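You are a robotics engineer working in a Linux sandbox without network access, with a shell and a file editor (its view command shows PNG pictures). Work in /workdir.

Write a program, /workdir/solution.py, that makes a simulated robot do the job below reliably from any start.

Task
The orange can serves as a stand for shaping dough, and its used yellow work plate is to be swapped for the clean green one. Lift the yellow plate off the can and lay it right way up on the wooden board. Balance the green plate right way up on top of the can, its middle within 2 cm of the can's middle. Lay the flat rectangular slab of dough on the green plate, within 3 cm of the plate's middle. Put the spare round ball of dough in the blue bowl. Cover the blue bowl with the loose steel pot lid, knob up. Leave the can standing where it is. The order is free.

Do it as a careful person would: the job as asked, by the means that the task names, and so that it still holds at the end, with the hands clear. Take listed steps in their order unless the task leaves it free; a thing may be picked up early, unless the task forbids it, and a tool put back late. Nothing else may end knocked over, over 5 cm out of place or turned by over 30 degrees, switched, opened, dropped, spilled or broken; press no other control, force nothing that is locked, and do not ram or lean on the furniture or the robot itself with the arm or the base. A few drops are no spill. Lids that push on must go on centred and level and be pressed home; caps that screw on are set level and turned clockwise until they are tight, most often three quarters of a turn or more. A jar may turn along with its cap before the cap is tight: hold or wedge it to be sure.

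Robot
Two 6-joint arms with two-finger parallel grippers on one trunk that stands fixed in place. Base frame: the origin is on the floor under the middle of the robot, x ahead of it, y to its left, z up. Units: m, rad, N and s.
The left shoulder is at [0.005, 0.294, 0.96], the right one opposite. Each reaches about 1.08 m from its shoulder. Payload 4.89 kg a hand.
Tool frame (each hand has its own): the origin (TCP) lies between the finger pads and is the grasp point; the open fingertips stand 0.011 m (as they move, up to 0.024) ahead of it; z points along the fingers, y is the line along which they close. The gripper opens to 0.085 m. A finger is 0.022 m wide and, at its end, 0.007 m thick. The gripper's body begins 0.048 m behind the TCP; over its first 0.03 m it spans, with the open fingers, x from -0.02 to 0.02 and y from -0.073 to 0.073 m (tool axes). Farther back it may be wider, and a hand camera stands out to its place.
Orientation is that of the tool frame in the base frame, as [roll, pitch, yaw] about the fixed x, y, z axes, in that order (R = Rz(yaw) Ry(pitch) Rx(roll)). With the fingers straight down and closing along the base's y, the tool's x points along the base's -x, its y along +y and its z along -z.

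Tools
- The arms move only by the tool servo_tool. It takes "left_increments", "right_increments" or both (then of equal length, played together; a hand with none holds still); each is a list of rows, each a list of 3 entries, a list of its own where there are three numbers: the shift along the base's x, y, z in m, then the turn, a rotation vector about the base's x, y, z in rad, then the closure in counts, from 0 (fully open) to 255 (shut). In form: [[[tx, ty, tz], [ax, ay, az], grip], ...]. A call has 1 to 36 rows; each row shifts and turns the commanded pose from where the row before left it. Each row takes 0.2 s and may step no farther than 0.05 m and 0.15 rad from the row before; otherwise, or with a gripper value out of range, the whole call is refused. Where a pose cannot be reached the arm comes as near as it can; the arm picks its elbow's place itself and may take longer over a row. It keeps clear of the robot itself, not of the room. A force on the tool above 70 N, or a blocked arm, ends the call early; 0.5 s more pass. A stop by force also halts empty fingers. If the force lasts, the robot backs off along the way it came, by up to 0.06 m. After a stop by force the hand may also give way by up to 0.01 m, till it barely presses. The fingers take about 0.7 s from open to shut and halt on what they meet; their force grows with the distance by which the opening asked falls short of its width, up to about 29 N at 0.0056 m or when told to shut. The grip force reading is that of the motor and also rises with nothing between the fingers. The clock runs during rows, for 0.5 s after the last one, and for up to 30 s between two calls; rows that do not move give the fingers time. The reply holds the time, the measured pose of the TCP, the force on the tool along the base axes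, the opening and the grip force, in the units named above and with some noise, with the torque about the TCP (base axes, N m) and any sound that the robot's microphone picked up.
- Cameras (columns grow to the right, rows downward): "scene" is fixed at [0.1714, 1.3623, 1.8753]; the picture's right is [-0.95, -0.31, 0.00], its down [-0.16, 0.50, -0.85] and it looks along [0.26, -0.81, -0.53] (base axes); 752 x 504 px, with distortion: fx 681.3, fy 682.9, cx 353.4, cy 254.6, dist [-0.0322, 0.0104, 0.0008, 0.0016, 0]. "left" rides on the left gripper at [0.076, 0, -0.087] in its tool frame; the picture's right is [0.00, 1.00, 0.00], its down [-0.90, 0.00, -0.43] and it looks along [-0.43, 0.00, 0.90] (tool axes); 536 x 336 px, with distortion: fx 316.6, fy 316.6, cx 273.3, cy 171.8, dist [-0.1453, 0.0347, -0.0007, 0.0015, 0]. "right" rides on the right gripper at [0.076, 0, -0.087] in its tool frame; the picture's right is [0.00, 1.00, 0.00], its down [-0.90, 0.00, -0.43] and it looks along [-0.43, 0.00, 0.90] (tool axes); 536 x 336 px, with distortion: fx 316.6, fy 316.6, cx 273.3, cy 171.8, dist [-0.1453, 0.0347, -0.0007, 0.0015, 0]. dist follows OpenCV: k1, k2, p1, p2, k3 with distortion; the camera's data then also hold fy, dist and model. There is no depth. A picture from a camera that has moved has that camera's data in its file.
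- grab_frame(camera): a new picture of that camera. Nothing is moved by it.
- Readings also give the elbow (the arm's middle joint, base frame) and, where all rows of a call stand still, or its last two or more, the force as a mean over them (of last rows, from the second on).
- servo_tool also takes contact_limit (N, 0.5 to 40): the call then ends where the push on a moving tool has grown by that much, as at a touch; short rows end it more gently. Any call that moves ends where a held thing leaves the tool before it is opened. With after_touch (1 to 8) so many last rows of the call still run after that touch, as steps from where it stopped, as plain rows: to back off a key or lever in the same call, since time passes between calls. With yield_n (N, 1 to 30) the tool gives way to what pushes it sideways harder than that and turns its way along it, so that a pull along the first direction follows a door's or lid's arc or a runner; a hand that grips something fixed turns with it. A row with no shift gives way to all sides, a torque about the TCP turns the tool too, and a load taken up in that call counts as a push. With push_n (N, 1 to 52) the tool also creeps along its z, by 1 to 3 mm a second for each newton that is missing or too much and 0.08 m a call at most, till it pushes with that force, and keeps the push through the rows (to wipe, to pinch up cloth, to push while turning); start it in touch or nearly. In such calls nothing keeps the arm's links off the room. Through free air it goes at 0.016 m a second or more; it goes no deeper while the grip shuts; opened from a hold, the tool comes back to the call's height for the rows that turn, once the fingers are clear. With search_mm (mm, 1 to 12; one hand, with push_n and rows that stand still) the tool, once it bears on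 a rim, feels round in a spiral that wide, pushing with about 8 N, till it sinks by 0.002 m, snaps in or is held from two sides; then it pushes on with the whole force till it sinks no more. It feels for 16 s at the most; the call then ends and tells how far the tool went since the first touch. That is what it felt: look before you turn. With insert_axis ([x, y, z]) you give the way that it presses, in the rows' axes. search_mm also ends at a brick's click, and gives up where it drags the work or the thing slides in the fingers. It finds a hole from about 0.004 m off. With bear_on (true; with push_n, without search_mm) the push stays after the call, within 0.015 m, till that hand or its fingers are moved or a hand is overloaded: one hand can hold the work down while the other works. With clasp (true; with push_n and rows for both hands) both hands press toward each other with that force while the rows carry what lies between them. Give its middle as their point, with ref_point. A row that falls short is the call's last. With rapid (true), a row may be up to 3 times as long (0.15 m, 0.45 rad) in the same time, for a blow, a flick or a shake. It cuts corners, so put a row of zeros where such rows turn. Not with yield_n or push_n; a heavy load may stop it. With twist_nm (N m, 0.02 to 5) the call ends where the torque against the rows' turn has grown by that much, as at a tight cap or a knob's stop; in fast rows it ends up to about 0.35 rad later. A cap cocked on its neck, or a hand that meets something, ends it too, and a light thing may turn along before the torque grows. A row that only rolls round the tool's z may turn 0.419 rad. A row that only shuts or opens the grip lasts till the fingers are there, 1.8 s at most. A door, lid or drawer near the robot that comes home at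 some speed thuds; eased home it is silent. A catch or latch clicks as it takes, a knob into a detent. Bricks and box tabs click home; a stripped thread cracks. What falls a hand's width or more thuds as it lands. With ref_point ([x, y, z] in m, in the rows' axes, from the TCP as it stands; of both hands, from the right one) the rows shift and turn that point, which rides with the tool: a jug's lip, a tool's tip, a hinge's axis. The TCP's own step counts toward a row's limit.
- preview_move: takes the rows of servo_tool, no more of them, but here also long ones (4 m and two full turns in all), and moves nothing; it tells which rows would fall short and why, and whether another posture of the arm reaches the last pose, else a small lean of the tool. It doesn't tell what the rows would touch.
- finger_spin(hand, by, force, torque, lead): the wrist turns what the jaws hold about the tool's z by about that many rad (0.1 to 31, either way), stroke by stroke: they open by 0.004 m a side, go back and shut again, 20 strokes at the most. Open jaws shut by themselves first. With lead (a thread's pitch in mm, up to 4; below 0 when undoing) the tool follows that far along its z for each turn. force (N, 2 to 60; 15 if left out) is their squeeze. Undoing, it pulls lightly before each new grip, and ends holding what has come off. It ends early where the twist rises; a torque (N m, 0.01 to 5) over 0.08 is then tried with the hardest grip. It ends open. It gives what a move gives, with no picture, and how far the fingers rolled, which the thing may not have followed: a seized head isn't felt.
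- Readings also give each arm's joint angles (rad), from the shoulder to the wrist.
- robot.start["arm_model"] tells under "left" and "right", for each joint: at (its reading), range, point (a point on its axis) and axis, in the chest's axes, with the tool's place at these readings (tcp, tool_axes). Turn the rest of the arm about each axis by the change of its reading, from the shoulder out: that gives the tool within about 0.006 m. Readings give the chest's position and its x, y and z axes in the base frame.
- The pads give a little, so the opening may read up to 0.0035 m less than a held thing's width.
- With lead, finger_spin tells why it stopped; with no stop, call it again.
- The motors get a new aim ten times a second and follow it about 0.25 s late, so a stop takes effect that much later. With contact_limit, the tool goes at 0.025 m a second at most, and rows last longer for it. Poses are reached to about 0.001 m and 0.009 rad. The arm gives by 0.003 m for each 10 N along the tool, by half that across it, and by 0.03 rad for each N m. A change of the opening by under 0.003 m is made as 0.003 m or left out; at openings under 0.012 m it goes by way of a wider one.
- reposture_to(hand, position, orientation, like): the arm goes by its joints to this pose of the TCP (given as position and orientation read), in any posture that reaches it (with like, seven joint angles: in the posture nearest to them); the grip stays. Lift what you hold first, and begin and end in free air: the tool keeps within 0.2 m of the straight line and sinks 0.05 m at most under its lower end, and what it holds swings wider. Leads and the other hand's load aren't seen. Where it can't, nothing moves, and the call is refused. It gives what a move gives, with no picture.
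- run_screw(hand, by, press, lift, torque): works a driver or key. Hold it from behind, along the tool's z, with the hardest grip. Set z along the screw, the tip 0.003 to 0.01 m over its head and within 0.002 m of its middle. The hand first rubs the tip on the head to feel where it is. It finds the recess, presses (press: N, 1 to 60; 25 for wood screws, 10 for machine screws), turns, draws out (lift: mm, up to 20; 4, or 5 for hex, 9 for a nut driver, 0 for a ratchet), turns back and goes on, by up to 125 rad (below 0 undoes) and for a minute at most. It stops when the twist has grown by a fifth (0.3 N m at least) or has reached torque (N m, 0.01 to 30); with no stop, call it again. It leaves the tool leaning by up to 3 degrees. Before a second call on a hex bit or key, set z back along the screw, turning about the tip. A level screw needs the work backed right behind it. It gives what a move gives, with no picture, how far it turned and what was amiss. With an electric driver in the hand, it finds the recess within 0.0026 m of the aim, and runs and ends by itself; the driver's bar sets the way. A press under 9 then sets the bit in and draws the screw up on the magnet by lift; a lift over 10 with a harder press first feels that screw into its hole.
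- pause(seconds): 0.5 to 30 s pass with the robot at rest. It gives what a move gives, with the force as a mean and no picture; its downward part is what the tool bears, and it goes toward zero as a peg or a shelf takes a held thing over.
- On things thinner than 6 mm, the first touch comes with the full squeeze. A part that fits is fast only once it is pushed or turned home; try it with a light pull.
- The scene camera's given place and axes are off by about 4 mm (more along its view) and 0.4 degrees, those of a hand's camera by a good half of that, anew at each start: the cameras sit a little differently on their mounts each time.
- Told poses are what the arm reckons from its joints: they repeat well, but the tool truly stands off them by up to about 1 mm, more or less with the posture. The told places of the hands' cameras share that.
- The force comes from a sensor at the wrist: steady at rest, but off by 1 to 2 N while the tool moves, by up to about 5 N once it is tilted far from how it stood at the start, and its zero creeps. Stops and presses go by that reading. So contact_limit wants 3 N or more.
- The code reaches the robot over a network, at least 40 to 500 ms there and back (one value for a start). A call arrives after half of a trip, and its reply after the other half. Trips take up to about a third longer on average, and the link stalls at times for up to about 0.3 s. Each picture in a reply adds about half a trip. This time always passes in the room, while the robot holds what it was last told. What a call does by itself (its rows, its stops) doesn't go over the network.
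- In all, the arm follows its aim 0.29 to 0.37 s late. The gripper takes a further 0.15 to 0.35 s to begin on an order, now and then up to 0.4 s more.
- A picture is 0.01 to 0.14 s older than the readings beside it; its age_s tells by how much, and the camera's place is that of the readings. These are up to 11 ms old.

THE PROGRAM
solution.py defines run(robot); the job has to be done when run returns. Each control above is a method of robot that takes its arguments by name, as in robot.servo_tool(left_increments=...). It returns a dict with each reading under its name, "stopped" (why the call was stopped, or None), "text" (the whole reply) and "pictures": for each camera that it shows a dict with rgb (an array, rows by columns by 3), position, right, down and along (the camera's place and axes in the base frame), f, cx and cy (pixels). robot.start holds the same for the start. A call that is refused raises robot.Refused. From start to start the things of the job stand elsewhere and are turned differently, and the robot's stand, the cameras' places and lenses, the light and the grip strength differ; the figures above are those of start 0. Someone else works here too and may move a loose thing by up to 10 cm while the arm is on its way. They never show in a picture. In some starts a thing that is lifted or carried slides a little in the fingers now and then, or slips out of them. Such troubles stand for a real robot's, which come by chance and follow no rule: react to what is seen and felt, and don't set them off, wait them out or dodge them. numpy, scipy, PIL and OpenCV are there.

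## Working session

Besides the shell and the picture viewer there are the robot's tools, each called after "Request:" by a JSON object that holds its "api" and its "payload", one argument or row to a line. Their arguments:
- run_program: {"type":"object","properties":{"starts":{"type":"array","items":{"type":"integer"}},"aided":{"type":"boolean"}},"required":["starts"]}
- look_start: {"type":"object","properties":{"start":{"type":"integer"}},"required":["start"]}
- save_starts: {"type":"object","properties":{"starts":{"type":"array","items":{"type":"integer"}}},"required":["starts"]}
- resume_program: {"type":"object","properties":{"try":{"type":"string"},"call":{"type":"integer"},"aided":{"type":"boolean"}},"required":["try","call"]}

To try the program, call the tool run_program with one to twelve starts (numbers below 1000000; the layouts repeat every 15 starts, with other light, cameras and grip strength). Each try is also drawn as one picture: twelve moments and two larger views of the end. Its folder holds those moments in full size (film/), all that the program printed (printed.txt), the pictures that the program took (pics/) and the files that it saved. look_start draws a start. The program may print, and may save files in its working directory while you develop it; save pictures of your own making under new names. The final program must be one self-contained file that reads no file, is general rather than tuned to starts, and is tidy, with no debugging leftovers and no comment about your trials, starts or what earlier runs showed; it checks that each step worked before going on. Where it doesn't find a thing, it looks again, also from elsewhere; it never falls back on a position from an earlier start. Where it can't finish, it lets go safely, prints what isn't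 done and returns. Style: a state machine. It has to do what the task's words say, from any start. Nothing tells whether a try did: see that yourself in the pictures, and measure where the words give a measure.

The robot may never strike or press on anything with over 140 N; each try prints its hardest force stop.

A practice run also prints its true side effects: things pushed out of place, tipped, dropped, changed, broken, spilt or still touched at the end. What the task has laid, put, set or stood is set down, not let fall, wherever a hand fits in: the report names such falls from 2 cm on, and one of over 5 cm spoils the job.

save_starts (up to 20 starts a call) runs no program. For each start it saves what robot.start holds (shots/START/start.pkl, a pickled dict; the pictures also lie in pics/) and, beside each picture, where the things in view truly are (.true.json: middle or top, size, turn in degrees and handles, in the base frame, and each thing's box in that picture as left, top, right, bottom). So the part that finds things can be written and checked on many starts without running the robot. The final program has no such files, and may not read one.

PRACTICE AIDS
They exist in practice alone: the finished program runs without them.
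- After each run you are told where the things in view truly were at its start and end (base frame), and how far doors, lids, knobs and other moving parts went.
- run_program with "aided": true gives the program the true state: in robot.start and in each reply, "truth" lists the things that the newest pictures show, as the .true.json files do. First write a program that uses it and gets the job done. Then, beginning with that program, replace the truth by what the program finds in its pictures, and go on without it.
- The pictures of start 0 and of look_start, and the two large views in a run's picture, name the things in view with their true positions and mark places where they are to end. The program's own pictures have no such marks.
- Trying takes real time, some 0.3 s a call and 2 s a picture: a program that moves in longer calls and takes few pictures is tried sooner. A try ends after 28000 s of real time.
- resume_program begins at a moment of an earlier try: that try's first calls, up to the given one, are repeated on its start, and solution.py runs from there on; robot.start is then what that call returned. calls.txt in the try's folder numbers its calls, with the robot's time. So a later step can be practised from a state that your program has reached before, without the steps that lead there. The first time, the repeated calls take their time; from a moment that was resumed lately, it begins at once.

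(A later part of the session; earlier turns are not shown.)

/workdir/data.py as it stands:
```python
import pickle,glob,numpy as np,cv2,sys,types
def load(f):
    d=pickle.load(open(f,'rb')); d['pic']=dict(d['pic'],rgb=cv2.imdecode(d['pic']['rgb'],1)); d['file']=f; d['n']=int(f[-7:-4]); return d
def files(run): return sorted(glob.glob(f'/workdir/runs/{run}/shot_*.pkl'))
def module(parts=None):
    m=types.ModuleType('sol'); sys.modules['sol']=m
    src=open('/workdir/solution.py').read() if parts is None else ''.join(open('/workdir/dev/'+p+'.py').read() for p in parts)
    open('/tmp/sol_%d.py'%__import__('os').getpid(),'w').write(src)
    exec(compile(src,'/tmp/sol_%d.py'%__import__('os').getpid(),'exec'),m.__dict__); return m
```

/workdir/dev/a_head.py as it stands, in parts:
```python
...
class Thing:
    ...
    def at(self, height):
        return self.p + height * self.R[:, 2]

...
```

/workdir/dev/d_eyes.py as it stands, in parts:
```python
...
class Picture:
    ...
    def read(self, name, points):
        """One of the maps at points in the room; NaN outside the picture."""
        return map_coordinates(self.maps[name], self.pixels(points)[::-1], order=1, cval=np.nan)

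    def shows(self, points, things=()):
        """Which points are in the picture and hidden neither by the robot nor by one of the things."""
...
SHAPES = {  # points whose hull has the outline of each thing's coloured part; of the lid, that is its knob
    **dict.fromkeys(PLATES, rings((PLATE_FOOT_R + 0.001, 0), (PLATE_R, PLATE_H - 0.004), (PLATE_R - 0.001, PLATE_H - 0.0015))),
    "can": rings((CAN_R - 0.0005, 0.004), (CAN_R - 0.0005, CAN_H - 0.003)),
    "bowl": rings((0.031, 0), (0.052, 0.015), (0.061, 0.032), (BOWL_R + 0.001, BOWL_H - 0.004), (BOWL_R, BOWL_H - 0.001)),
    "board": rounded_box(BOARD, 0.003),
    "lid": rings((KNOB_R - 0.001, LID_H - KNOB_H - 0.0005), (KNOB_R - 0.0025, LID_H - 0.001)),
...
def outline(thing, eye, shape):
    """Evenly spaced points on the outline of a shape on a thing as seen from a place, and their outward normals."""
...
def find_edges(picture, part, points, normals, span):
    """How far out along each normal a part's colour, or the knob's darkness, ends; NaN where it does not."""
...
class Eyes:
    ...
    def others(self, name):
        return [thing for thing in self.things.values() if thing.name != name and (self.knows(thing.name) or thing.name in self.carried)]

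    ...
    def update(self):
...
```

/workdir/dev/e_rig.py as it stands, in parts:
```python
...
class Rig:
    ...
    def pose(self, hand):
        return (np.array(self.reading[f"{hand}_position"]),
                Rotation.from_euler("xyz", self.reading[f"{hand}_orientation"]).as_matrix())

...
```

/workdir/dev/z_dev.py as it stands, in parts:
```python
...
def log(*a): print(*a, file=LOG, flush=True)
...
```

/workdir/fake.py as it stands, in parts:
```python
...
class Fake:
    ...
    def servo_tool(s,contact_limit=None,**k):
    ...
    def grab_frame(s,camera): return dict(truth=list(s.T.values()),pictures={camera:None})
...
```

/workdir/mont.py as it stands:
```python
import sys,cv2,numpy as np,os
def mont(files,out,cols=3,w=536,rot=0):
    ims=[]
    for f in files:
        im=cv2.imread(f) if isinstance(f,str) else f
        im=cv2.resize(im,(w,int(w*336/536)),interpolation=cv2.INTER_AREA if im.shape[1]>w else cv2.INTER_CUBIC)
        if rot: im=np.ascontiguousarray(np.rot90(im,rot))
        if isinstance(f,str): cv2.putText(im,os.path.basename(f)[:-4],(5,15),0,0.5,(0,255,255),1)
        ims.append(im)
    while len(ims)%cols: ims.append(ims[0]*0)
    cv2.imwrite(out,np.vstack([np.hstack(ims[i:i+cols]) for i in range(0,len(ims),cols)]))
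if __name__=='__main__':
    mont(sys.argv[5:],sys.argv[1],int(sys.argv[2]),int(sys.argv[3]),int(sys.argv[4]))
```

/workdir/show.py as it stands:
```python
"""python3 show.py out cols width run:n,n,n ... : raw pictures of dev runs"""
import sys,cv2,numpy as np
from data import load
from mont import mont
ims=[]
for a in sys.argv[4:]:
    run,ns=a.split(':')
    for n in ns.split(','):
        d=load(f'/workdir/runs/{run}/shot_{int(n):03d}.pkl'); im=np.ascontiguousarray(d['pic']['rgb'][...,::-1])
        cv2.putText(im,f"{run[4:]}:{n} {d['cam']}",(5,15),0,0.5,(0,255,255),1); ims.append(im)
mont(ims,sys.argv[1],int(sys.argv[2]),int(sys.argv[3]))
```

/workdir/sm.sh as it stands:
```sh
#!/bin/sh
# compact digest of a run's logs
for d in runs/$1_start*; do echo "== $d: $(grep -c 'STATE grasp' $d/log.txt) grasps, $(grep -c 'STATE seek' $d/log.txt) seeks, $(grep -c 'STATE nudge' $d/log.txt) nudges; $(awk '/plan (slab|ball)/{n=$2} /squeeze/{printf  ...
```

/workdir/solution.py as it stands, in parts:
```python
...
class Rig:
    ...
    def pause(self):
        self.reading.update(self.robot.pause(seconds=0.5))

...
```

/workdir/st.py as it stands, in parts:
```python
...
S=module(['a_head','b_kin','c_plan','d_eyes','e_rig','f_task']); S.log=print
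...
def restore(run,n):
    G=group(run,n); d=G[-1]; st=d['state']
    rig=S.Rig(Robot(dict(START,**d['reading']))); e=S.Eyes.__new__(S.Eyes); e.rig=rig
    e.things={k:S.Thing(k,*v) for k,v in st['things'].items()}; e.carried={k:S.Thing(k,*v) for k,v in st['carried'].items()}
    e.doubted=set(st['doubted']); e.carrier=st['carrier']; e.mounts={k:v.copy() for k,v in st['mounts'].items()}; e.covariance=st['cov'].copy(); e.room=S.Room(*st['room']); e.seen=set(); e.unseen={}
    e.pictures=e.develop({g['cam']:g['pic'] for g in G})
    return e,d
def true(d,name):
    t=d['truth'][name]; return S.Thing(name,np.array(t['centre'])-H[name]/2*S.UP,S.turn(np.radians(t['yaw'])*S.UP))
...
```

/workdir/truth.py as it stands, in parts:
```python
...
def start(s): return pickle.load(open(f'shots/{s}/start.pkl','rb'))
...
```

```bash
cd /workdir && awk '/STATE reach \(.ball/{f=1} f{print; n++} n>34{exit}' runs/021_start7/log.txt | cut -c1-170; ls runs/021_start7 | grep -v shot_; head -c 1500 runs/021_start7/printed.txt
```

```text
STATE reach ('ball', 'right') 170.0
  travel right [ 0.86  -0.115  1.084] legs [(36, 0.0242)]
  look 58 lr 0.1s yel:2+ gre:1+ can:2+ bow:3+ boa:2+ lid:2+ bal:2+ sla:1+
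  travel right [ 0.901 -0.129  0.972] legs [(5, 0.025), (81, 0.019), (18, 0.0288)]
  plan ball right score -0.0010 w 0.072 p [ 0.9074 -0.1275  0.9223] z [ 0.13  0.02 -0.99] y [-0.17  0.98  0.  ]
  look 60 lr 0.1s yel:2+ gre:1+ can:2+ bow:3+ boa:2+ lid:2+ bal:2+ sla:1+
STATE grasp ('ball', 'right') 192.3
  at grasp err [0.0005 0.0007 0.0003] None
  look 62 lr 0.1s yel:2+ gre:1+ can:2+ bow:3+ boa:2+ lid:2+ bal:2+ sla:1+
    squeeze 0.0473 0.0473 2.8
STATE lift ('ball', 'right') 204.9
  lift [0. 0. 0.] [0.0167 0.0167]
  look 64 lr 0.1s yel:2+ gre:2+ can:2+ bow:3+ boa:2+ lid:2+ bal:5+h(34) sla:1+
  hold ball [ 0.0101 -0.0004  0.022 ] tilt 34.7 seen True w 0.0468 ff 1.4
STATE choose ('ball', 'right') 206.8
STATE carry ('ball', 'right') 206.8
    rrt 0
  travel right [ 0.71  -0.256  0.972] legs [(34, 0.0086), (24, 0.0267), (32, 0.0077)]
  look 66 lr 0.1s yel:2+ gre:1+ can:2+ bow:3+ boa:2+ lid:2+ bal:2+h(33) sla:1+
  hold ball [ 0.0125 -0.0011  0.0239] tilt 34.1 seen True w 0.0468 ff 1.1
  look 68 lr 0.1s yel:2+ gre:1+ can:2+ bow:2+ boa:2+ lid:2+ bal:2+h(30) sla:2+
  hold ball [ 0.0129 -0.001   0.026 ] tilt 32.2 seen True w 0.0468 ff 1.0
  look 70 lr 0.1s yel:2+ gre:1+ can:2+ bow:2+ boa:2+ lid:2+ bal:3+h(27) sla:2+
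  hold ball [ 0.013 -0.002  0.027] tilt 30.1 seen True w 0.0468 ff 1.5
  look 72 lr 0.1s yel:2+ gre:1+ can:2+ bow:1+ boa:2+ lid:2+ bal:3+h(27) sla:2+
  hold ball [ 0.0127 -0.0036  0.0267] tilt 31.6 seen True w 0.0468 ff 1.4
  place score 0.0002 p [ 0.7096 -0.254   0.9527] z [ 0.18 -0.18 -0.97]
STATE set_down ('ball', 'right') 224.9
  down err [ 0.0004 -0.0002 -0.0073] F [-0.6, 0.5, -0.4] w 0.0468 None
  look 74 lr 0.1s yel:2+ gre:1+ can:2+ bow:1+ boa:2+ lid:2+ bal:4+h(27) sla:2+
  hold ball [ 0.0119 -0.0041  0.0264] tilt 32.8 seen True w 0.0468 ff 1.1
STATE release ('ball', 'right') 231.9
  look 76 lr 0.2s yel:2+ gre:1+ can:2+ bow:1+ boa:2+ lid:2+ bal:3+ sla:1+
STATE choose ('ball', 'right') 236.4
STATE reach ('lid', 'left') 236.4
calls.txt
film
film.png
log.txt
pics
printed.txt
solution.py
```

```bash
cd /workdir && awk '{print}' runs/021_start7/calls.txt | awk '$0 ~ /(19[0-9]|20[0-9]|22[4-9]|23[0-6])\.[0-9]/' | cut -c1-140 | head -50; printf 'def run(robot):\n    r = robot.pause(seconds=0.5)\n    print(r["right_grip_width"], r["right_finger_force"])\n' > solution.py
```

```text
103 192.3 s servo_tool
104 192.5 s grab_frame
105 192.9 s grab_frame
106 195.2 s servo_tool
107 198.1 s servo_tool
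108 198.3 s grab_frame
109 198.7 s grab_frame
110 201.3 s servo_tool
111 202.5 s pause
112 203.7 s pause
113 204.9 s pause
114 206.8 s servo_tool
115 207.0 s grab_frame
116 207.3 s grab_frame
126 224.9 s servo_tool
127 225.2 s grab_frame
128 225.4 s grab_frame
129 229.3 s servo_tool
130 231.9 s servo_tool
131 232.1 s grab_frame
132 232.4 s grab_frame
133 234.1 s servo_tool
134 236.4 s servo_tool
135 236.6 s grab_frame
136 236.9 s grab_frame
```

Request:
{"api": "resume_program", "payload": {
  "try": "021_start7",
  "call": 113
}}

```text
start 7: the program ran to its end; ended at 206 s after 1 calls; force stops 0; side effects: dough ball broken; dough ball is still touched; picture: runs/022_start7/film.png
truly, at the start (base frame, m): fruit plate middle [0.73, -0.02, 1.026], turned -90.0 degrees; wooden board middle [0.71, 0.2, 0.908], turned 0.0 degrees; bread plate middle [0.7, -0.25, 0.964], turned -90.0 degrees; peach can middle [0.73, -0.02, 0.957], turned -90.0 degrees; dough slab middle [0.839, -0.173, 0.909], turned -92.0 degrees; dough ball middle [0.907, -0.127, 0.917], turned -91.0 degrees; soup bowl middle [0.7, -0.25, 0.931], turned -90.0 degrees; pot lid middle [0.895, 0.04, 0.922], turned -90.0 degrees; oven function knob middle [0.541, -0.577, 1.18], turned to 0.0 degrees (shut 0.0, open 120.0); strainer middle [0.75, -0.423, 1.291], turned -90.0 degrees; silicone pot grip middle [0.5, -0.542, 1.051], turned -90.0 degrees; silicone pot grip middle [0.5, -0.625, 1.051], turned -90.0 degrees; microwave door middle [0.478, -0.686, 1.391], turned to 0.0 degrees (shut 0.0, open 100.0)
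truly, at the end (base frame, m): fruit plate middle [0.71, 0.199, 0.927], turned -54.0 degrees; wooden board middle [0.71, 0.2, 0.908], turned 0.0 degrees; bread plate middle [0.731, -0.02, 1.026], turned -87.0 degrees; peach can middle [0.73, -0.02, 0.957], turned -90.0 degrees; dough slab middle [0.731, -0.022, 1.033], turned -83.0 degrees; dough ball middle [0.907, -0.127, 0.917], turned -91.0 degrees; soup bowl middle [0.7, -0.25, 0.931], turned -90.0 degrees; pot lid middle [0.895, 0.04, 0.922], turned -90.0 degrees; spoon crock middle [1.045, -0.2, 0.975], turned -90.0 degrees; salt jar middle [1.06, -0.035, 0.975], turned -90.0 degrees; utensil unit top drawer middle [0.794, -0.215, 0.719], slid to 0.0 (shut 0.0, open 0.43); serving spoon middle [1.036, 0.18, 1.023], turned -147.0 degrees; utensil caddy middle [1.026, 0.217, 0.97], turned -90.0 degrees; utensil unit second drawer middle [0.795, -0.215, 0.539], slid to 0.0 (shut 0.0, open 0.43); spatula middle [1.072, 0.213, 1.031], turned -164.0 degrees
truly, parts that move: oven function knob turns from 0 (shut) to 120 (open) degrees: 0 at the start, 0 to 0 on the way, 0 at the end; microwave door turns from 0 (shut) to 100 (open) degrees: 0 at the start, 0 to 0 on the way, 0 at the end; utensil unit top drawer slides from 0 (shut) to 430 (open) mm: 0 at the start, 0 to 0 on the way, 0 at the end; front right gas knob turns from 0 (shut) to 180 (open) degrees: 0 at the start, 0 to 0 on the way, 0 at the end; back right gas knob turns from 0 (shut) to 180 (open) degrees: 0 at the start, 0 to 0 on the way, 0 at the end; oven door turns from 0 (shut) to 88 (open) degrees: -0 at the start, -0 to -0 on the way, -0 at the end; utensil unit second drawer slides from 0 (shut) to 430 (open) mm: 0 at the start, 0 to 0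 on the way, 0 at the end
0.0473 2.7
```

```bash
cd /workdir && cat > tmp1.py <<'EOF'
from st import *
for n in (62,64,76,80):
    d=load(f'/workdir/runs/021_start7/shot_{n:03d}.pkl'); print(n,{k:v for k,v in d['truth']['ball'].items()})
EOF
python3 tmp1.py; cat dev/ex4.py dev/ex5.py; ./sm.sh 021; ./sm.sh 016; sed -n 104,114p runs/021_start7/calls.txt
```

```text
62 {'name': 'dough ball', 'centre': [0.907, -0.127, 0.917], 'size': [0.058, 0.058, 0.035], 'yaw': -91.0, 'tilt': 13, 'foot_top_z': [0.89, 0.943], 'at': 62}
64 {'name': 'dough ball', 'centre': [0.907, -0.129, 0.928], 'size': [0.058, 0.058, 0.035], 'yaw': -96.0, 'tilt': 34, 'foot_top_z': [0.892, 0.963], 'at': 64}
76 {'name': 'dough ball', 'centre': [0.702, -0.245, 0.923], 'size': [0.058, 0.058, 0.035], 'yaw': -146.0, 'tilt': 13, 'foot_top_z': [0.896, 0.949], 'at': 76}
80 {'name': 'dough ball', 'centre': [0.702, -0.245, 0.923], 'size': [0.058, 0.058, 0.035], 'yaw': -146.0, 'tilt': 13, 'foot_top_z': [0.896, 0.949], 'at': 80}

def log(*a): pass
def run(robot):
    robot.start.setdefault('pictures',{})
    Eyes.save=lambda *a:None
    st=dict(START,**{k:v for k,v in robot.start.items() if k!='pictures'}); st['pictures']={}
    st['truth']=START['truth']+robot.start['truth']
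    class P:
        start=st
        def __getattr__(s,k): return getattr(robot,k)
    job=Job(P()); rig=job.rig; h='left'; T=job.things
    tell=lambda: '%.1f/%.1f'%(1000*rig.width(h),rig.squeeze(h))
    for ang,w in TESTS:
        ball=T['ball']; o=grasps(ball); sc=rate_grasps(job.space(h),ball,o)
        rel=np.degrees(np.arctan2(o.R[:,1,1],o.R[:,0,1])-ball.yaw)
        sc[np.abs((rel-ang+90)%180-90)>5.1]=-np.inf
        for i in job.shortlist(h,o,sc):
            g=o[i]
            if job.travel(h,(way_out('ball',g.p,g.R),g.R),0.072): break
        else:
            print(ang,'none'); continue
        rig.straight(h,g.p,g.R,0.01)
        out=['rel %d lean %d ask %.1f'%(rel[i]%180,np.degrees(np.arccos(-g.R[2,2])),w*1000)]
        s=rig.open_to(h,w); out.append(tell()+'!'*bool(s))
        rig.reading.update(robot.pause(seconds=0.5)); out.append(tell())
        for dz,pace in ((0.015,0.006),(0.045,0.03),(0.015,0.03),(0.045,0.03),(0.015,0.03)):
            s=rig.straight(h,g.p+dz*UP,g.R,pace); out.append(tell()+'!'*bool(s))
        job.eyes.look(h); out.append('d %s tilt %s'%((1000*(T['ball'].p-ball.p-0.015*UP)).round(),job.eyes.raw['ball']['tilt']))
        rig.straight(h,g.p+0.001*UP,g.R,0.006); rig.open_to(h,0.072); rig.straight(h,way_out('ball',g.p,g.R),g.R,0.02); job.eyes.look(h)
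        print(' '.join(out))

import os
def run(robot):
    k=next(k for k in range(99) if not os.path.exists('/tmp/claim%d'%k) and not os.system('mkdir /tmp/claim%d 2>/dev/null'%k))
    ang,bw,sw=TESTS[k%len(TESTS)]
    job=Job(robot); rig=job.rig; T=job.things; job.begin()
    for name,asks in (('ball',bw),('slab',sw)):
        h='left'
        job.view(h,T[name].at(0.02)); job.eyes.look(*HANDS)
        tell=lambda: '%.1f/%.1f'%(1000*rig.width(h),rig.squeeze(h))
        th=T[name]; o=grasps(th); sc=rate_grasps(job.space(h),th,o,'counter')
        rel=np.degrees(np.arctan2(o.R[:,1,1],o.R[:,0,1]))
        if name=='ball': sc[np.abs((rel-ang+90)%180-90)>5.1]=-np.inf
        for i in job.shortlist(h,o,sc):
            g=o[i]
            if job.travel(h,(way_out(name,g.p,g.R),g.R),float(g.width)): break
        else:
            print(ang,'none'); continue
        job.eyes.look(*HANDS); g=g.following(th,T[name]); th=T[name]
        rig.straight(h,way_out(name,g.p,g.R),g.R,0.01); rig.straight(h,g.p,g.R,0.01)
        out=['%s dir %d lean %d ask %s'%(name,rel[i]%180,np.degrees(np.arccos(-g.R[2,2])),asks)]
        for w in asks:
            s=rig.open_to(h,w/1000); rig.pause(); out.append(tell()+'!'*bool(s))
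        out.append('|')
        for dz,pace in ((0.018,0.006),(0.06,0.024),(0.02,0.024),(0.06,0.024),(0.02,0.024),(0.06,0.024),(0.02,0.024)):
            s=rig.straight(h,g.p+dz*UP,g.R,pace); out.append(tell()+'!'*bool(s))
        rig.picture(h); t=DEV['raw'][name]; out.append('z %.3f tilt %s'%(t['centre'][2],t['tilt']))
        rig.straight(h,g.p+0.001*UP,g.R,0.006); rig.open_to(h,float(g.width)); rig.straight(h,way_out(name,g.p,g.R),g.R,0.02); job.eyes.look(h)
        print(' '.join(out))
== runs/021_start10: 5 grasps, 0 seeks, 0 nudges; slab 44.5>43.2/4.1 ball 47.3>48.8/4.2 
== runs/021_start105: 5 grasps, 0 seeks, 0 nudges; slab 44.5>45.6/1.8 ball 47.3>48.4/2.1 ball 45.2>46.8/3.1 
== runs/021_start107: 6 grasps, 0 seeks, 0 nudges; slab 44.5>45.6/3.1 ball 47.3>48.0/2.3 ball 45.6>46.8/3.1 ball 47.3>49.2/4.7 
== runs/021_start12: 5 grasps, 3 seeks, 0 nudges; slab 44.5>45.1/2.3 ball 47.3>48.6/4.5 
== runs/021_start13: 6 grasps, 0 seeks, 0 nudges; slab 71.2>69.6/3.6 ball 47.3>48.5/4.1 
== runs/021_start14: 5 grasps, 0 seeks, 0 nudges; slab 44.5>45.6/1.8 ball 47.3>48.8/3.7 
== runs/021_start4: 7 grasps, 1 seeks, 0 nudges; slab 44.5>45.4/0.8 slab 42.0>40.3/4.7 slab 44.5>44.6/1.2 slab 42.6>41.8/3.3 ball 47.3>47.2/2.8 
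== runs/021_start7: 5 grasps, 0 seeks, 0 nudges; slab 44.5>44.9/2.1 ball 47.3>47.3/2.8 
== runs/021_start8: 7 grasps, 10 seeks, 0 nudges; slab 44.5>44.8/2.3 ball 47.3>48.9/4.2 ball 47.3>47.6/1.2 ball 44.3>45.2/2.4 ball 42.6>42.8/4.5 
== runs/021_start9: 6 grasps, 0 seeks, 0 nudges; slab 44.5>44.9/2.5 ball 47.3>48.5/4.6 
== runs/016_start1: 8 grasps, 0 seeks, 0 nudges; slab 44.5>45.2/3.2 slab 41.0>42.4/6.2 slab 44.5>44.8/1.8 slab 41.0>42.0/3.7 ball 46.3>48.0/4.5 slab 44.5>45.2/2.3 slab 41.0>42.8/4.4 slab 44.5>45.2/2.5 slab 41.0>42.8/4.5 
== runs/016_start3: 6 grasps, 0 seeks, 0 nudges; slab 71.2>72.4/2.4 slab 67.7>69.7/5.1 slab 71.2>72.4/2.4 slab 67.7>69.7/5.1 ball 46.3>48.9/4.0 
== runs/016_start4: 7 grasps, 8 seeks, 0 nudges; slab 44.5>45.4/0.8 slab 41.0>40.7/2.2 ball 46.3>47.5/4.3 ball 46.3>46.8/4.1 
== runs/016_start6: 5 grasps, 0 seeks, 0 nudges; slab 44.5>45.1/3.2 slab 41.0>42.3/4.9 ball 46.3>47.6/4.0 
== runs/016_start7: 11 grasps, 0 seeks, 0 nudges; slab 44.5>44.9/1.7 slab 41.0>41.5/1.4 slab 44.5>44.9/0.4 slab 41.0>41.5/1.1 slab 44.5>44.9/0.7 slab 41.0>39.6/2.3 ball 46.3>46.4/0.7 ball 42.8>40.4/3.5 ball 46.3>46.4/1.9 ball 42.8>52.4/0.2 ball 46.3>45.1/0.9 ball 42.8>43.2/1.7 ball 46.3>46.0/0.2 ball 42.8>43.7/2.1 ball 46.3>46.4/0.9 ball 42.8>43.2/0.3 ball 46.3>46.0/0.0 ball 42.8>43.2/1.2 
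== runs/016_start8: 5 grasps, 1 seeks, 0 nudges; slab 44.5>44.8/1.8 slab 41.0>41.6/5.6 ball 46.3>48.0/5.5 
104 192.5 s grab_frame
105 192.9 s grab_frame
106 195.2 s servo_tool
107 198.1 s servo_tool
108 198.3 s grab_frame
109 198.7 s grab_frame
110 201.3 s servo_tool
111 202.5 s pause
112 203.7 s pause
113 204.9 s pause
114 206.8 s servo_tool
```

```bash
cd /workdir && cat > tmp1.py <<'EOF'
import glob,re,numpy as np
for run in sorted(glob.glob('runs/021_start*')+glob.glob('runs/016_start*')):
    C=[(int(a),float(b),c) for a,b,_,c in (l.split()[:4] for l in open(run+'/calls.txt') if l[0].isdigit())]
    pa=[C[i][1]-C[i-1][1] for i in range(1,len(C)) if C[i][2]=='pause' and C[i-1][2]=='pause']
    cl=['%.1f'%(C[i-1][1]-C[i-2][1]) for i in range(2,len(C)) if C[i][2]=='pause' and C[i-1][2]=='servo_tool' and i+1<len(C) and C[i+1][2]=='pause']
    print(run,'pause %.2f'%np.mean(pa) if pa else '', 'closings',cl)
EOF
python3 tmp1.py; cat dev/base.py | head -50; cat dev/ex3.py
```

```text
runs/016_start1  closings []
runs/016_start3  closings []
runs/016_start4  closings []
runs/016_start6  closings []
runs/016_start7 pause 1.32 closings ['2.1', '1.6', '2.0', '1.9', '2.2', '1.9']
runs/016_start8  closings []
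runs/021_start10 pause 1.15 closings ['1.7', '2.0']
runs/021_start105 pause 1.12 closings ['1.5', '2.4', '1.3']
runs/021_start107 pause 1.15 closings ['1.6', '2.2', '1.4', '1.7']
runs/021_start12 pause 1.10 closings ['1.9', '2.0']
runs/021_start13 pause 1.15 closings ['1.7', '2.5']
runs/021_start14 pause 1.23 closings ['2.7', '1.8']
runs/021_start4 pause 1.14 closings ['2.3', '1.5', '2.2', '1.5', '1.6']
runs/021_start7 pause 1.23 closings ['1.7', '2.6']
runs/021_start8 pause 1.08 closings ['1.7', '1.7', '2.9', '2.3', '1.3']
runs/021_start9 pause 1.07 closings ['1.7', '1.7']
import numpy as np, cv2, pickle
from scipy.spatial.transform import Rotation as Rot
def unit(v):
    v=np.asarray(v,float); return v/np.linalg.norm(v)
def side_R(az,pitch,sign):
    u=np.array([np.cos(az),np.sin(az),0]); up=np.array([0,0,1.])
    z=np.cos(pitch)*u-np.sin(pitch)*up; y=sign*(np.sin(pitch)*u+np.cos(pitch)*up)
    return np.column_stack([np.cross(y,z),y,z])
def down_R(az=0,lean=0,roll=0):
    R0=np.array([[-1,0,0],[0,1,0],[0,0,-1.]])
    return Rot.from_euler('z',az).as_matrix()@Rot.from_euler('y',-lean).as_matrix()@R0@Rot.from_euler('z',roll).as_matrix()
class B:
    def __init__(s,robot):
        s.r=robot; s.last=robot.start; s.g={'left':0,'right':0}; s.T={}; s.n=0; s.upd(robot.start)
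    def upd(s,r):
        s.last=dict(s.last,**r)
        for t in r.get('truth',[]) or []:
            s.T[t['name']]=t
        return r
    def pose(s,h):
        return np.array(s.last[h+'_position']),Rot.from_euler('xyz',s.last[h+'_orientation']).as_matrix()
    def rows(s,h,p,R,step=0.04,turn=0.12,g=None):
        p0,R0=s.pose(h); R=R0 if R is None else R
        d=np.asarray(p)-p0; w=Rot.from_matrix(R@R0.T).as_rotvec()
        n=int(max(1,np.ceil(np.linalg.norm(d)/step),np.ceil(np.linalg.norm(w)/turn)))
        if g is not None: s.g[h]=g
        return [[(d/n).tolist(),(w/n).tolist(),s.g[h]]]*n
    def go(s,h,p,R=None,step=0.04,turn=0.12,g=None,wait=0,**k):
        rows=s.rows(h,p,R,step,turn,g); rows=rows+[[[0,0,0],[0,0,0],s.g[h]]]*wait
        for i in range(0,len(rows),36):
            r=s.upd(s.r.servo_tool(**{h+'_increments':rows[i:i+36]},**k))
        s.show(h,r,p); return r
    def grip(s,h,g,n=1):
        s.g[h]=g
        r=s.upd(s.r.servo_tool(**{h+'_increments':[[[0,0,0],[0,0,0],g]]*n})); s.show(h,r); return r
    def show(s,h,r,p=None):
        print(h,'t',r['time'],'p',r[h+'_position'],'want',None if p is None else np.round(p,4),'F',r[h+'_wrist_force'],'M',r[h+'_torque'],'w',r[h+'_grip_width'],'ff',r[h+'_finger_force'],'stop',r['stopped'],'pics',list(r.get('pictures',{})))
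    def snap(s,cam,name=None):
        r=s.upd(s.r.grab_frame(camera=cam))
        s.n+=1
        pickle.dump(r,open(f'snap_{name or s.n}.pkl','wb'))
        return r
    def tell(s,*names):
        for n in names:
            t=s.T.get(n); print('   ',n,t and {k:t[k] for k in t if k not in('name','box','size')})
def cnt(w): return int(round(255*(1-w/0.0853)))
def run(robot):
    b=B(robot); h='left' if robot.start['left_position'][2]<robot.start['right_position'][2] else 'right'
    out=[]
    b.show=lambda h,r,p=None: out.append('%.1f:%.1f/%.1f%s'%(r['time']%100,1000*r[h+'_grip_width'],r[h+'_finger_force'],'!' if r['stopped'] else ''))
    p,R=b.pose(h); name='dough ball'
    r=robot.preview_move(**{h+'_increments':[[[0,0,0.001],[0,0,0],0]]}); print(list(r))
    b.grip(h,0,1)
    b.g[h]=cnt(0.047); b.go(h,p+[0,0,0.0002])
    for k in range(14):
        b.snap(h)
    b.show(h,b.upd(robot.pause(seconds=0.5)))
    b.go(h,p+[0,0,0.012],step=0.002); b.snap(h); z=b.T[name]['centre'][2]; out.append('z%.3f'%z)
    for k in range(6): b.show(h,b.upd(robot.pause(seconds=0.5)))
    b.snap(h); out.append(str(b.T[name]['centre'])+str(b.T[name]['tilt']))
    print(' '.join(out)); print(r['text'])
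```

```bash
cd /workdir && cat > dev/ex6.py <<'EOF'
def run(robot):
    h='right'; out=[]; t0=[0]
    def note(r): out.append('%.2f:%.1f/%.1f%s'%(r['time']-t0[0],1000*r[h+'_grip_width'],r[h+'_finger_force'],'!' if r.get('stopped') else '')); return r
    cnt=lambda w:int(round(255*(1-w/85.3)))
    def row(w,dz=0.0,n=1): return robot.servo_tool(**{h+'_increments':[[[0,0,dz/n],[0,0,0],cnt(w)]]*n})
    r=robot.preview_move(**{h+'_increments':[[[0,0,0.001],[0,0,0],40]]}); print(list(r))
    fast=(lambda: robot.preview_move(**{h+'_increments':[[[0,0,0.001],[0,0,0],40]]})) if h+'_grip_width' in r else (lambda: robot.grab_frame(camera=h))
    for k in range(8):
        t0[0]=row(72 if k<4 else 85)['time']
        note(row(47.3,0.0002*(-1)**k))
        for i in range(6): note(fast())
        print(' '.join(out)); out.clear()
EOF
cp dev/ex6.py solution.py
```

```text
(no output)
```

Request:
{"api": "resume_program", "payload": {
  "try": "021_start7",
  "call": 109
}}

```text
start 7: the program crashed; ended at 203 s after 4 calls; force stops 0; side effects: dough ball broken; dough ball is still touched; picture: runs/023_start7/film.png
truly, at the start (base frame, m): fruit plate middle [0.73, -0.02, 1.026], turned -90.0 degrees; wooden board middle [0.71, 0.2, 0.908], turned 0.0 degrees; bread plate middle [0.7, -0.25, 0.964], turned -90.0 degrees; peach can middle [0.73, -0.02, 0.957], turned -90.0 degrees; dough slab middle [0.839, -0.173, 0.909], turned -92.0 degrees; dough ball middle [0.907, -0.127, 0.917], turned -91.0 degrees; soup bowl middle [0.7, -0.25, 0.931], turned -90.0 degrees; pot lid middle [0.895, 0.04, 0.922], turned -90.0 degrees; oven function knob middle [0.541, -0.577, 1.18], turned to 0.0 degrees (shut 0.0, open 120.0); strainer middle [0.75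, -0.423, 1.291], turned -90.0 degrees; silicone pot grip middle [0.5, -0.542, 1.051], turned -90.0 degrees; silicone pot grip middle [0.5, -0.625, 1.051], turned -90.0 degrees; microwave door middle [0.478, -0.686, 1.391], turned to 0.0 degrees (shut 0.0, open 100.0)
truly, at the end (base frame, m): fruit plate middle [0.71, 0.199, 0.927], turned -54.0 degrees; wooden board middle [0.71, 0.2, 0.908], turned 0.0 degrees; bread plate middle [0.731, -0.02, 1.026], turned -87.0 degrees; peach can middle [0.73, -0.02, 0.957], turned -90.0 degrees; dough slab middle [0.731, -0.022, 1.033], turned -83.0 degrees; dough ball middle [0.907, -0.128, 0.917], turned -90.0 degrees; soup bowl middle [0.7, -0.25, 0.931], turned -90.0 degrees; pot lid middle [0.895, 0.04, 0.922], turned -90.0 degrees; spoon crock middle [1.045, -0.2, 0.975], turned -90.0 degrees; salt jar middle [1.06, -0.035, 0.975], turned -90.0 degrees; utensil unit top drawer middle [0.794, -0.215, 0.719], slid to 0.0 (shut 0.0, open 0.43); serving spoon middle [1.036, 0.18, 1.023], turned -147.0 degrees; utensil caddy middle [1.026, 0.217, 0.97], turned -90.0 degrees; utensil unit second drawer middle [0.795, -0.215, 0.539], slid to 0.0 (shut 0.0, open 0.43); spatula middle [1.072, 0.213, 1.031], turned -164.0 degrees
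truly, parts that move: oven function knob turns from 0 (shut) to 120 (open) degrees: 0 at the start, 0 to 0 on the way, 0 at the end; microwave door turns from 0 (shut) to 100 (open) degrees: 0 at the start, 0 to 0 on the way, 0 at the end; utensil unit top drawer slides from 0 (shut) to 430 (open) mm: 0 at the start, 0 to 0 on the way, 0 at the end; front right gas knob turns from 0 (shut) to 180 (open) degrees: 0 at the start, 0 to 0 on the way, 0 at the end; back right gas knob turns from 0 (shut) to 180 (open) degrees: 0 at the start, 0 to 0 on the way, 0 at the end; oven door turns from 0 (shut) to 88 (open) degrees: -0 at the start, -0 to -0 on the way, -0 at the end; utensil unit second drawer slides from 0 (shut) to 430 (open) mm: 0 at the start, 0 to 0 on the way, 0 at the end
['stopped', 'text', 'every row is in reach', 'pictures']
Traceback (most recent call last):
  File "solution.py", line 11, in run
    for i in range(6): note(fast())
                       ~~~~^^^^^^^^
  File "solution.py", line 3, in note
    def note(r): out.append('%.2f:%.1f/%.1f%s'%(r['time']-t0[0],1000*r[h+'_grip_width'],r[h+'_finger_force'],'!' if r.get('stopped') else '')); return r
                                                ~^^^^^^^^
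KeyError: 'time'
```

```bash
cd /workdir && printf 'def run(robot):\n    r = robot.pause(seconds=0.5)\n    print(r["right_grip_width"], r["right_finger_force"])\n' > solution.py; python3 show.py view/a.png 2 670 021_start7:60,62,64,66
```

```text
(no output)
```

Request:
{"api": "resume_program", "payload": {
  "try": "021_start7",
  "call": 109
}}

```text
start 7: the program ran to its end; ended at 200 s after 1 calls; force stops 0; side effects: none; picture: runs/024_start7/film.png
truly, at the start (base frame, m): fruit plate middle [0.73, -0.02, 1.026], turned -90.0 degrees; wooden board middle [0.71, 0.2, 0.908], turned 0.0 degrees; bread plate middle [0.7, -0.25, 0.964], turned -90.0 degrees; peach can middle [0.73, -0.02, 0.957], turned -90.0 degrees; dough slab middle [0.839, -0.173, 0.909], turned -92.0 degrees; dough ball middle [0.907, -0.127, 0.917], turned -91.0 degrees; soup bowl middle [0.7, -0.25, 0.931], turned -90.0 degrees; pot lid middle [0.895, 0.04, 0.922], turned -90.0 degrees; oven function knob middle [0.541, -0.577, 1.18], turned to 0.0 degrees (shut 0.0, open 120.0); strainer middle [0.75, -0.423, 1.291], turned -90.0 degrees; silicone pot grip middle [0.5, -0.542, 1.051], turned -90.0 degrees; silicone pot grip middle [0.5, -0.625, 1.051], turned -90.0 degrees; microwave door middle [0.478, -0.686, 1.391], turned to 0.0 degrees (shut 0.0, open 100.0)
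truly, at the end (base frame, m): fruit plate middle [0.71, 0.199, 0.927], turned -54.0 degrees; wooden board middle [0.71, 0.2, 0.908], turned 0.0 degrees; bread plate middle [0.731, -0.02, 1.026], turned -87.0 degrees; peach can middle [0.73, -0.02, 0.957], turned -90.0 degrees; dough slab middle [0.731, -0.022, 1.033], turned -83.0 degrees; dough ball middle [0.907, -0.127, 0.917], turned -91.0 degrees; soup bowl middle [0.7, -0.25, 0.931], turned -90.0 degrees; pot lid middle [0.895, 0.04, 0.922], turned -90.0 degrees; spoon crock middle [1.045, -0.2, 0.975], turned -90.0 degrees; salt jar middle [1.06, -0.035, 0.975], turned -90.0 degrees; salt jar lid middle [1.06, -0.035, 1.066], turned -90.0 degrees; wooden spatula middle [1.044, -0.136, 1.073], turned -154.0 degrees; utensil unit top drawer middle [0.794, -0.215, 0.719], slid to 0.0 (shut 0.0, open 0.43); spatula middle [0.983, 0.186, 1.039], turned -126.0 degrees; serving spoon middle [1.036, 0.18, 1.023], turned -147.0 degrees; utensil caddy middle [1.026, 0.217, 0.97], turned -90.0 degrees
truly, parts that move: oven function knob turns from 0 (shut) to 120 (open) degrees: 0 at the start, 0 to 0 on the way, 0 at the end; microwave door turns from 0 (shut) to 100 (open) degrees: 0 at the start, 0 to 0 on the way, 0 at the end; utensil unit top drawer slides from 0 (shut) to 430 (open) mm: 0 at the start, 0 to 0 on the way, 0 at the end
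0.0716 0.0
```

View /workdir/view/a.png

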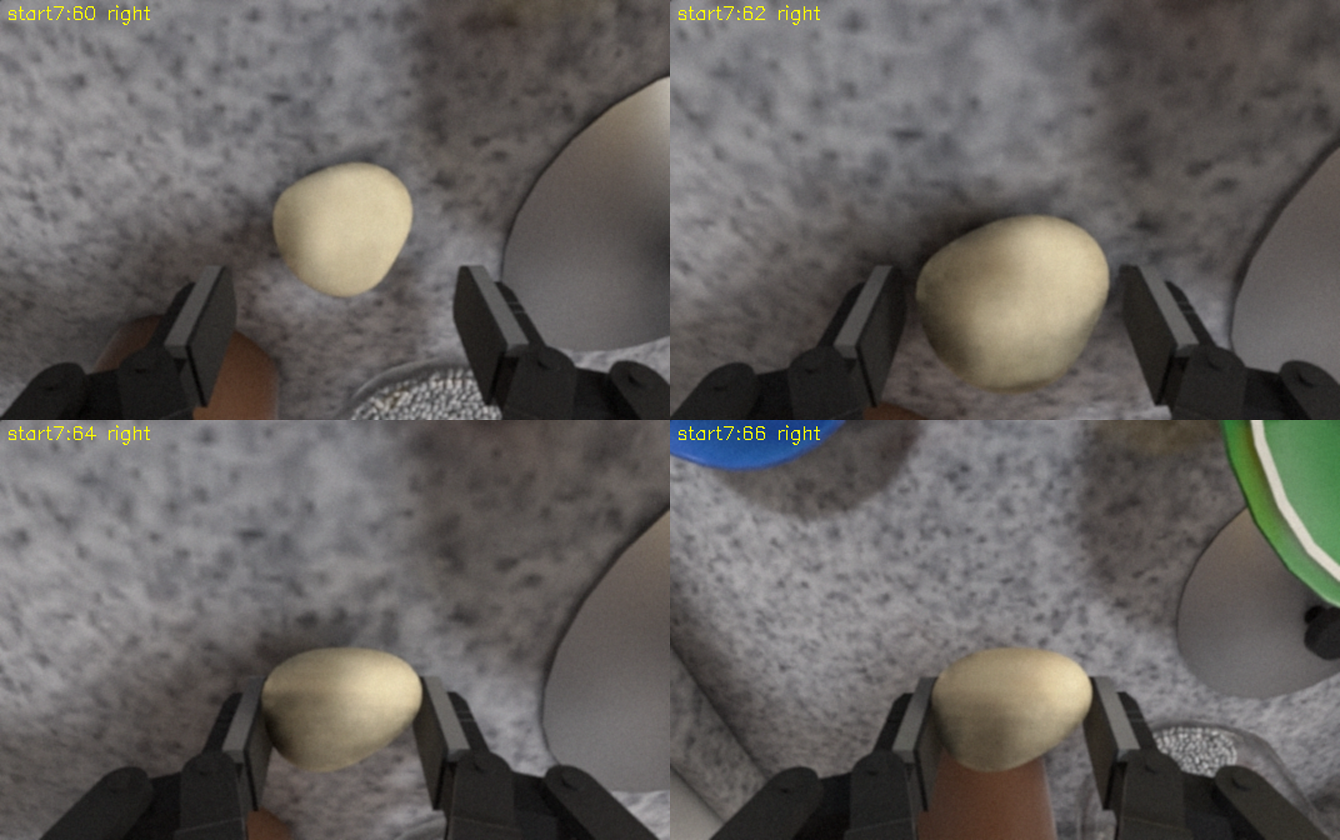

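```bash
cd /workdir && cat > tmp1.py <<'EOF'
from st import *
import re,glob
S.log=lambda *a:None
def edge(e,pic):
    t=e.things['ball']; P,n=S.outline(t,pic.eye,S.SHAPES['ball']); out=S.find_edges(pic,'ball',P,n,0.008)
    ok=np.isfinite(out)&pic.shows(P,e.others('ball')); return (P+out[:,None]*n)[ok],n[ok],out[ok]
im=np.full((640,640,3),255,'u1'); k=0
for run in sorted(glob.glob('runs/021_start*')+glob.glob('runs/016_start*')):
    L=open(run+'/log.txt').read().split('\n'); run=run[5:]
    for i,l in enumerate(L):
        if l.startswith("STATE grasp ('ball'") and L[i+3].startswith('    squeeze'):
            hand=l.split("'")[3]; n=int(L[i+2].split()[1]); n0=int(L[i-1].split()[1]); o=''
            for m in (n0,n):
                e,d=restore(run,m); e.update(); pic=[p for p in e.pictures if p.camera==hand][0]; p,R=e.rig.pose(hand)
                Q,nn,out=edge(e,pic)
                if len(Q)<20: continue
                y=Q@R[:,1]; x=(Q-e.things['ball'].at(.015))@R[:,0]
                o+=' w %.1f (x %3.0f %3.0f) n%d'%(1e3*np.ptp(y),1e3*x[np.argmin(y)],1e3*x[np.argmax(y)],len(Q))
            sq=[]; j=i+3
            while L[j].startswith('    squeeze'): a=L[j].split(); sq.append('%.1f>%.1f/%s'%(1e3*float(a[1]),1e3*float(a[2]),a[3])); j+=1
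            nx=next((q for q in L[j:j+5] if 'hold ball' in q),'')
            print(run,'dir %3.0f lean %2.0f'%((np.degrees(np.arctan2(R[1,1],R[0,1]))-d['truth']['ball']['yaw']-91)%180,np.degrees(np.arccos(-R[2,2]))),'t%s'%d['truth']['ball']['tilt'],o,' '.join(sq),re.sub(r'.*tilt (\S+).* ff',r'| tilt \1 ff',nx))
EOF
python3 tmp1.py
```

```text
016_start1 dir  91 lean 15 t13  w 56.5 (x  -1  -3) n60 w 53.5 (x   6   4) n58 46.3>48.0/4.5 | tilt 2.6 ff 3.9
016_start3 dir  89 lean 23 t13  w 62.1 (x   0  -3) n58 w 55.0 (x   6   3) n60 46.3>48.9/4.0 | tilt 2.8 ff 3.2
016_start4 dir 160 lean  0 t13  w 57.2 (x   3   0) n60 w 56.1 (x   7   2) n60 46.3>47.5/4.3 | tilt 0.5 ff 3.2
016_start4 dir 136 lean  0 t165  w 55.5 (x  -1   2) n60 w 53.9 (x   3   4) n60 46.3>46.8/4.1 | tilt 1.1 ff 3.8
016_start6 dir  29 lean 23 t13  w 58.6 (x  -0   3) n60 w 57.0 (x   6   2) n60 46.3>47.6/4.0 | tilt 2.4 ff 3.4
016_start7 dir 110 lean  8 t13  w 58.1 (x   7   1) n60 w 58.8 (x   4   4) n60 46.3>46.4/0.7 42.8>40.4/3.5 | tilt 0.6 ff 2.5
016_start7 dir 135 lean 23 t13  w 52.8 (x   1  15) n60 w 51.7 (x  -2   4) n60 46.3>46.4/1.9 42.8>52.4/0.2 
016_start7 dir 133 lean 23 t13  w 53.1 (x   1  15) n59 w 48.8 (x   1  15) n60 46.3>45.1/0.9 42.8>43.2/1.7 
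016_start7 dir 132 lean 23 t13  w 50.9 (x  -1  14) n60 w 49.4 (x   3  12) n60 46.3>46.0/0.2 42.8>43.7/2.1 | tilt 2.6 ff 0.1
016_start7 dir  95 lean 17 t13  w 50.5 (x  -1   6) n60 w 50.2 (x   1   7) n60 46.3>46.4/0.9 42.8>43.2/0.3 
016_start7 dir  92 lean 17 t13  w 48.1 (x  -0   6) n59 w 48.5 (x   0   5) n59 46.3>46.0/0.0 42.8>43.2/1.2 
016_start8 dir  95 lean  8 t13  w 57.6 (x   3   5) n60 w 56.7 (x   4   3) n60 46.3>48.0/5.5 | tilt 0.8 ff 5.0
021_start10 dir 100 lean 15 t13  w 57.3 (x  -0  -6) n60 w 54.4 (x   6   2) n60 47.3>48.8/4.2 | tilt 2.2 ff 3.2
021_start105 dir 110 lean  8 t13  w 57.6 (x   2   6) n60 w 56.7 (x   3   7) n60 47.3>48.4/2.1 45.2>46.8/3.1 | tilt 1.4 ff 1.6
021_start107 dir 110 lean  8 t13  w 57.8 (x  -1   6) n60 w 56.9 (x   7   7) n60 47.3>48.0/2.3 45.6>46.8/3.1 
021_start107 dir  90 lean 15 t13  w 57.3 (x  -1   2) n60 w 53.3 (x   5   3) n60 47.3>49.2/4.7 | tilt 0.4 ff 3.3
021_start12 dir  11 lean  0 t13  w 57.6 (x   1   3) n58 w 57.3 (x   6   4) n60 47.3>48.6/4.5 | tilt 1.4 ff 3.7
021_start13 dir 100 lean 15 t13  w 57.3 (x  -0  -5) n60 w 55.1 (x   6   2) n56 47.3>48.5/4.1 | tilt 2.0 ff 4.0
021_start14 dir  90 lean 23 t13  w 58.0 (x  -3  -5) n60 w 54.8 (x   7   2) n60 47.3>48.8/3.7 | tilt 2.3 ff 3.3
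021_start4 dir  27 lean 31 t13  w 55.2 (x  -2   6) n60 w 54.7 (x   1   3) n60 47.3>47.2/2.8 | tilt 8.0 ff 2.4
021_start7 dir  94 lean  8 t13  w 61.3 (x  -0   3) n60 w 58.8 (x   5   3) n60 47.3>47.3/2.8 | tilt 34.7 ff 1.4
021_start8 dir  98 lean  8 t13  w 57.2 (x   3   2) n60 w 56.9 (x   1   8) n60 47.3>48.9/4.2 | tilt 0.1 ff 3.7
021_start8 dir  73 lean  3 t14  w 49.5 (x -10   1) n31 w 48.5 (x  -3   7) n30 47.3>47.6/1.2 44.3>45.2/2.4 42.6>42.8/4.5 | tilt 2.1 ff 3.6
021_start9 dir  26 lean 31 t13  w 55.6 (x   1   1) n60 w 54.7 (x   1   2) n60 47.3>48.5/4.6 | tilt 7.8 ff 4.1
```

```bash
cd /workdir && cat > dev/ex6.py <<'EOF'
import numpy as np
def run(robot):
    h='right'; out=[]
    cnt=lambda w:int(round(255*(1-w/85.3)))
    def row(w,dz=0.0,n=1): return robot.servo_tool(**{h+'_increments':[[[0,0,dz/n],[0,0,0],cnt(w)]]*n})
    t=robot.start['time']
    for w in ASKS:
        r=row(w); dt=r['time']-t; rs=[robot.pause(seconds=0.5) for _ in range(3)]; t=rs[-1]['time']
        print(w,'dt %.1f'%dt,' '.join('%.1f/%.1f'%(1000*q[h+'_grip_width'],q[h+'_finger_force']) for q in [r]+rs),rs[-1][h+'_wrist_force'])
EOF
(echo "ASKS=[64,60,56.5,53,49.5]"; cat dev/ex6.py) > solution.py; cat > tmp1.py <<'EOF'
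import json,glob
for s in range(15):
    for f in sorted(glob.glob(f'shots/{s}/**/*.true.json',recursive=True)):
        T=json.load(open(f)); T=T if isinstance(T,list) else T.get('things',T)
        b=[t for t in T if t['name']=='dough ball']
        if b: print(s,b[0]['size'],b[0]['yaw'],end=' | '); break
EOF
python3 tmp1.py
```

```text
0 [0.058, 0.058, 0.035] -91.0 | 1 [0.058, 0.058, 0.035] -91.0 | 2 [0.058, 0.058, 0.035] -91.0 | 3 [0.058, 0.058, 0.035] -91.0 | 4 [0.058, 0.058, 0.035] -91.0 | 5 [0.058, 0.058, 0.035] -91.0 | 6 [0.058, 0.058, 0.035] -91.0 | 7 [0.058, 0.058, 0.035] -91.0 | 8 [0.058, 0.058, 0.035] -91.0 | 9 [0.058, 0.058, 0.035] -91.0 | 10 [0.058, 0.058, 0.035] -91.0 | 11 [0.058, 0.058, 0.035] -91.0 | 12 [0.058, 0.058, 0.035] -91.0 | 13 [0.058, 0.058, 0.035] -91.0 | 14 [0.058, 0.058, 0.035] -91.0 | 
```

Request:
{"api": "resume_program", "payload": {
  "try": "021_start7",
  "call": 109
}}

```text
start 7: the program ran to its end; ended at 225 s after 20 calls; force stops 0; side effects: dough ball is still touched; picture: runs/025_start7/film.png
truly, at the start (base frame, m): fruit plate middle [0.73, -0.02, 1.026], turned -90.0 degrees; wooden board middle [0.71, 0.2, 0.908], turned 0.0 degrees; bread plate middle [0.7, -0.25, 0.964], turned -90.0 degrees; peach can middle [0.73, -0.02, 0.957], turned -90.0 degrees; dough slab middle [0.839, -0.173, 0.909], turned -92.0 degrees; dough ball middle [0.907, -0.127, 0.917], turned -91.0 degrees; soup bowl middle [0.7, -0.25, 0.931], turned -90.0 degrees; pot lid middle [0.895, 0.04, 0.922], turned -90.0 degrees; oven function knob middle [0.541, -0.577, 1.18], turned to 0.0 degrees (shut 0.0, open 120.0); strainer middle [0.75, -0.423, 1.291], turned -90.0 degrees; silicone pot grip middle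 [0.5, -0.542, 1.051], turned -90.0 degrees; silicone pot grip middle [0.5, -0.625, 1.051], turned -90.0 degrees; microwave door middle [0.478, -0.686, 1.391], turned to 0.0 degrees (shut 0.0, open 100.0)
truly, at the end (base frame, m): fruit plate middle [0.71, 0.199, 0.927], turned -54.0 degrees; wooden board middle [0.71, 0.2, 0.908], turned 0.0 degrees; bread plate middle [0.731, -0.02, 1.026], turned -87.0 degrees; peach can middle [0.73, -0.02, 0.957], turned -90.0 degrees; dough slab middle [0.731, -0.022, 1.033], turned -83.0 degrees; dough ball middle [0.907, -0.127, 0.917], turned -91.0 degrees; soup bowl middle [0.7, -0.25, 0.931], turned -90.0 degrees; pot lid middle [0.895, 0.04, 0.922], turned -90.0 degrees; spoon crock middle [1.045, -0.2, 0.975], turned -90.0 degrees; salt jar middle [1.06, -0.035, 0.975], turned -90.0 degrees; salt jar lid middle [1.06, -0.035, 1.066], turned -90.0 degrees; wooden spatula middle [1.044, -0.136, 1.073], turned -154.0 degrees; utensil unit top drawer middle [0.794, -0.215, 0.719], slid to 0.0 (shut 0.0, open 0.43); spatula middle [0.983, 0.186, 1.039], turned -126.0 degrees; serving spoon middle [1.036, 0.18, 1.023], turned -147.0 degrees; utensil caddy middle [1.026, 0.217, 0.97], turned -90.0 degrees
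truly, parts that move: oven function knob turns from 0 (shut) to 120 (open) degrees: 0 at the start, 0 to 0 on the way, 0 at the end; microwave door turns from 0 (shut) to 100 (open) degrees: 0 at the start, 0 to 0 on the way, 0 at the end; utensil unit top drawer slides from 0 (shut) to 430 (open) mm: 0 at the start, 0 to 0 on the way, 0 at the end
64 dt 1.5 63.6/0.0 63.6/0.1 63.6/0.1 63.6/0.2 [-0.3, 0.6, 0.4]
60 dt 1.7 59.5/0.0 59.5/0.1 59.5/0.0 59.5/0.0 [-0.2, 0.5, 0.4]
56.5 dt 1.6 56.9/0.8 56.9/0.6 56.9/0.4 56.9/0.4 [-0.2, 0.2, 0.5]
53 dt 1.5 52.0/2.1 51.6/1.6 51.6/2.0 51.6/1.7 [0.1, 0.3, 1.6]
49.5 dt 1.2 49.6/2.5 49.9/2.7 49.9/2.5 49.9/2.5 [-0.3, 0.5, 1.1]
```

```bash
cd /workdir && (echo "ASKS=[58,53.5,50.4,47.3]"; cat dev/ex6.py) > solution.py
```

```text
(no output)
```

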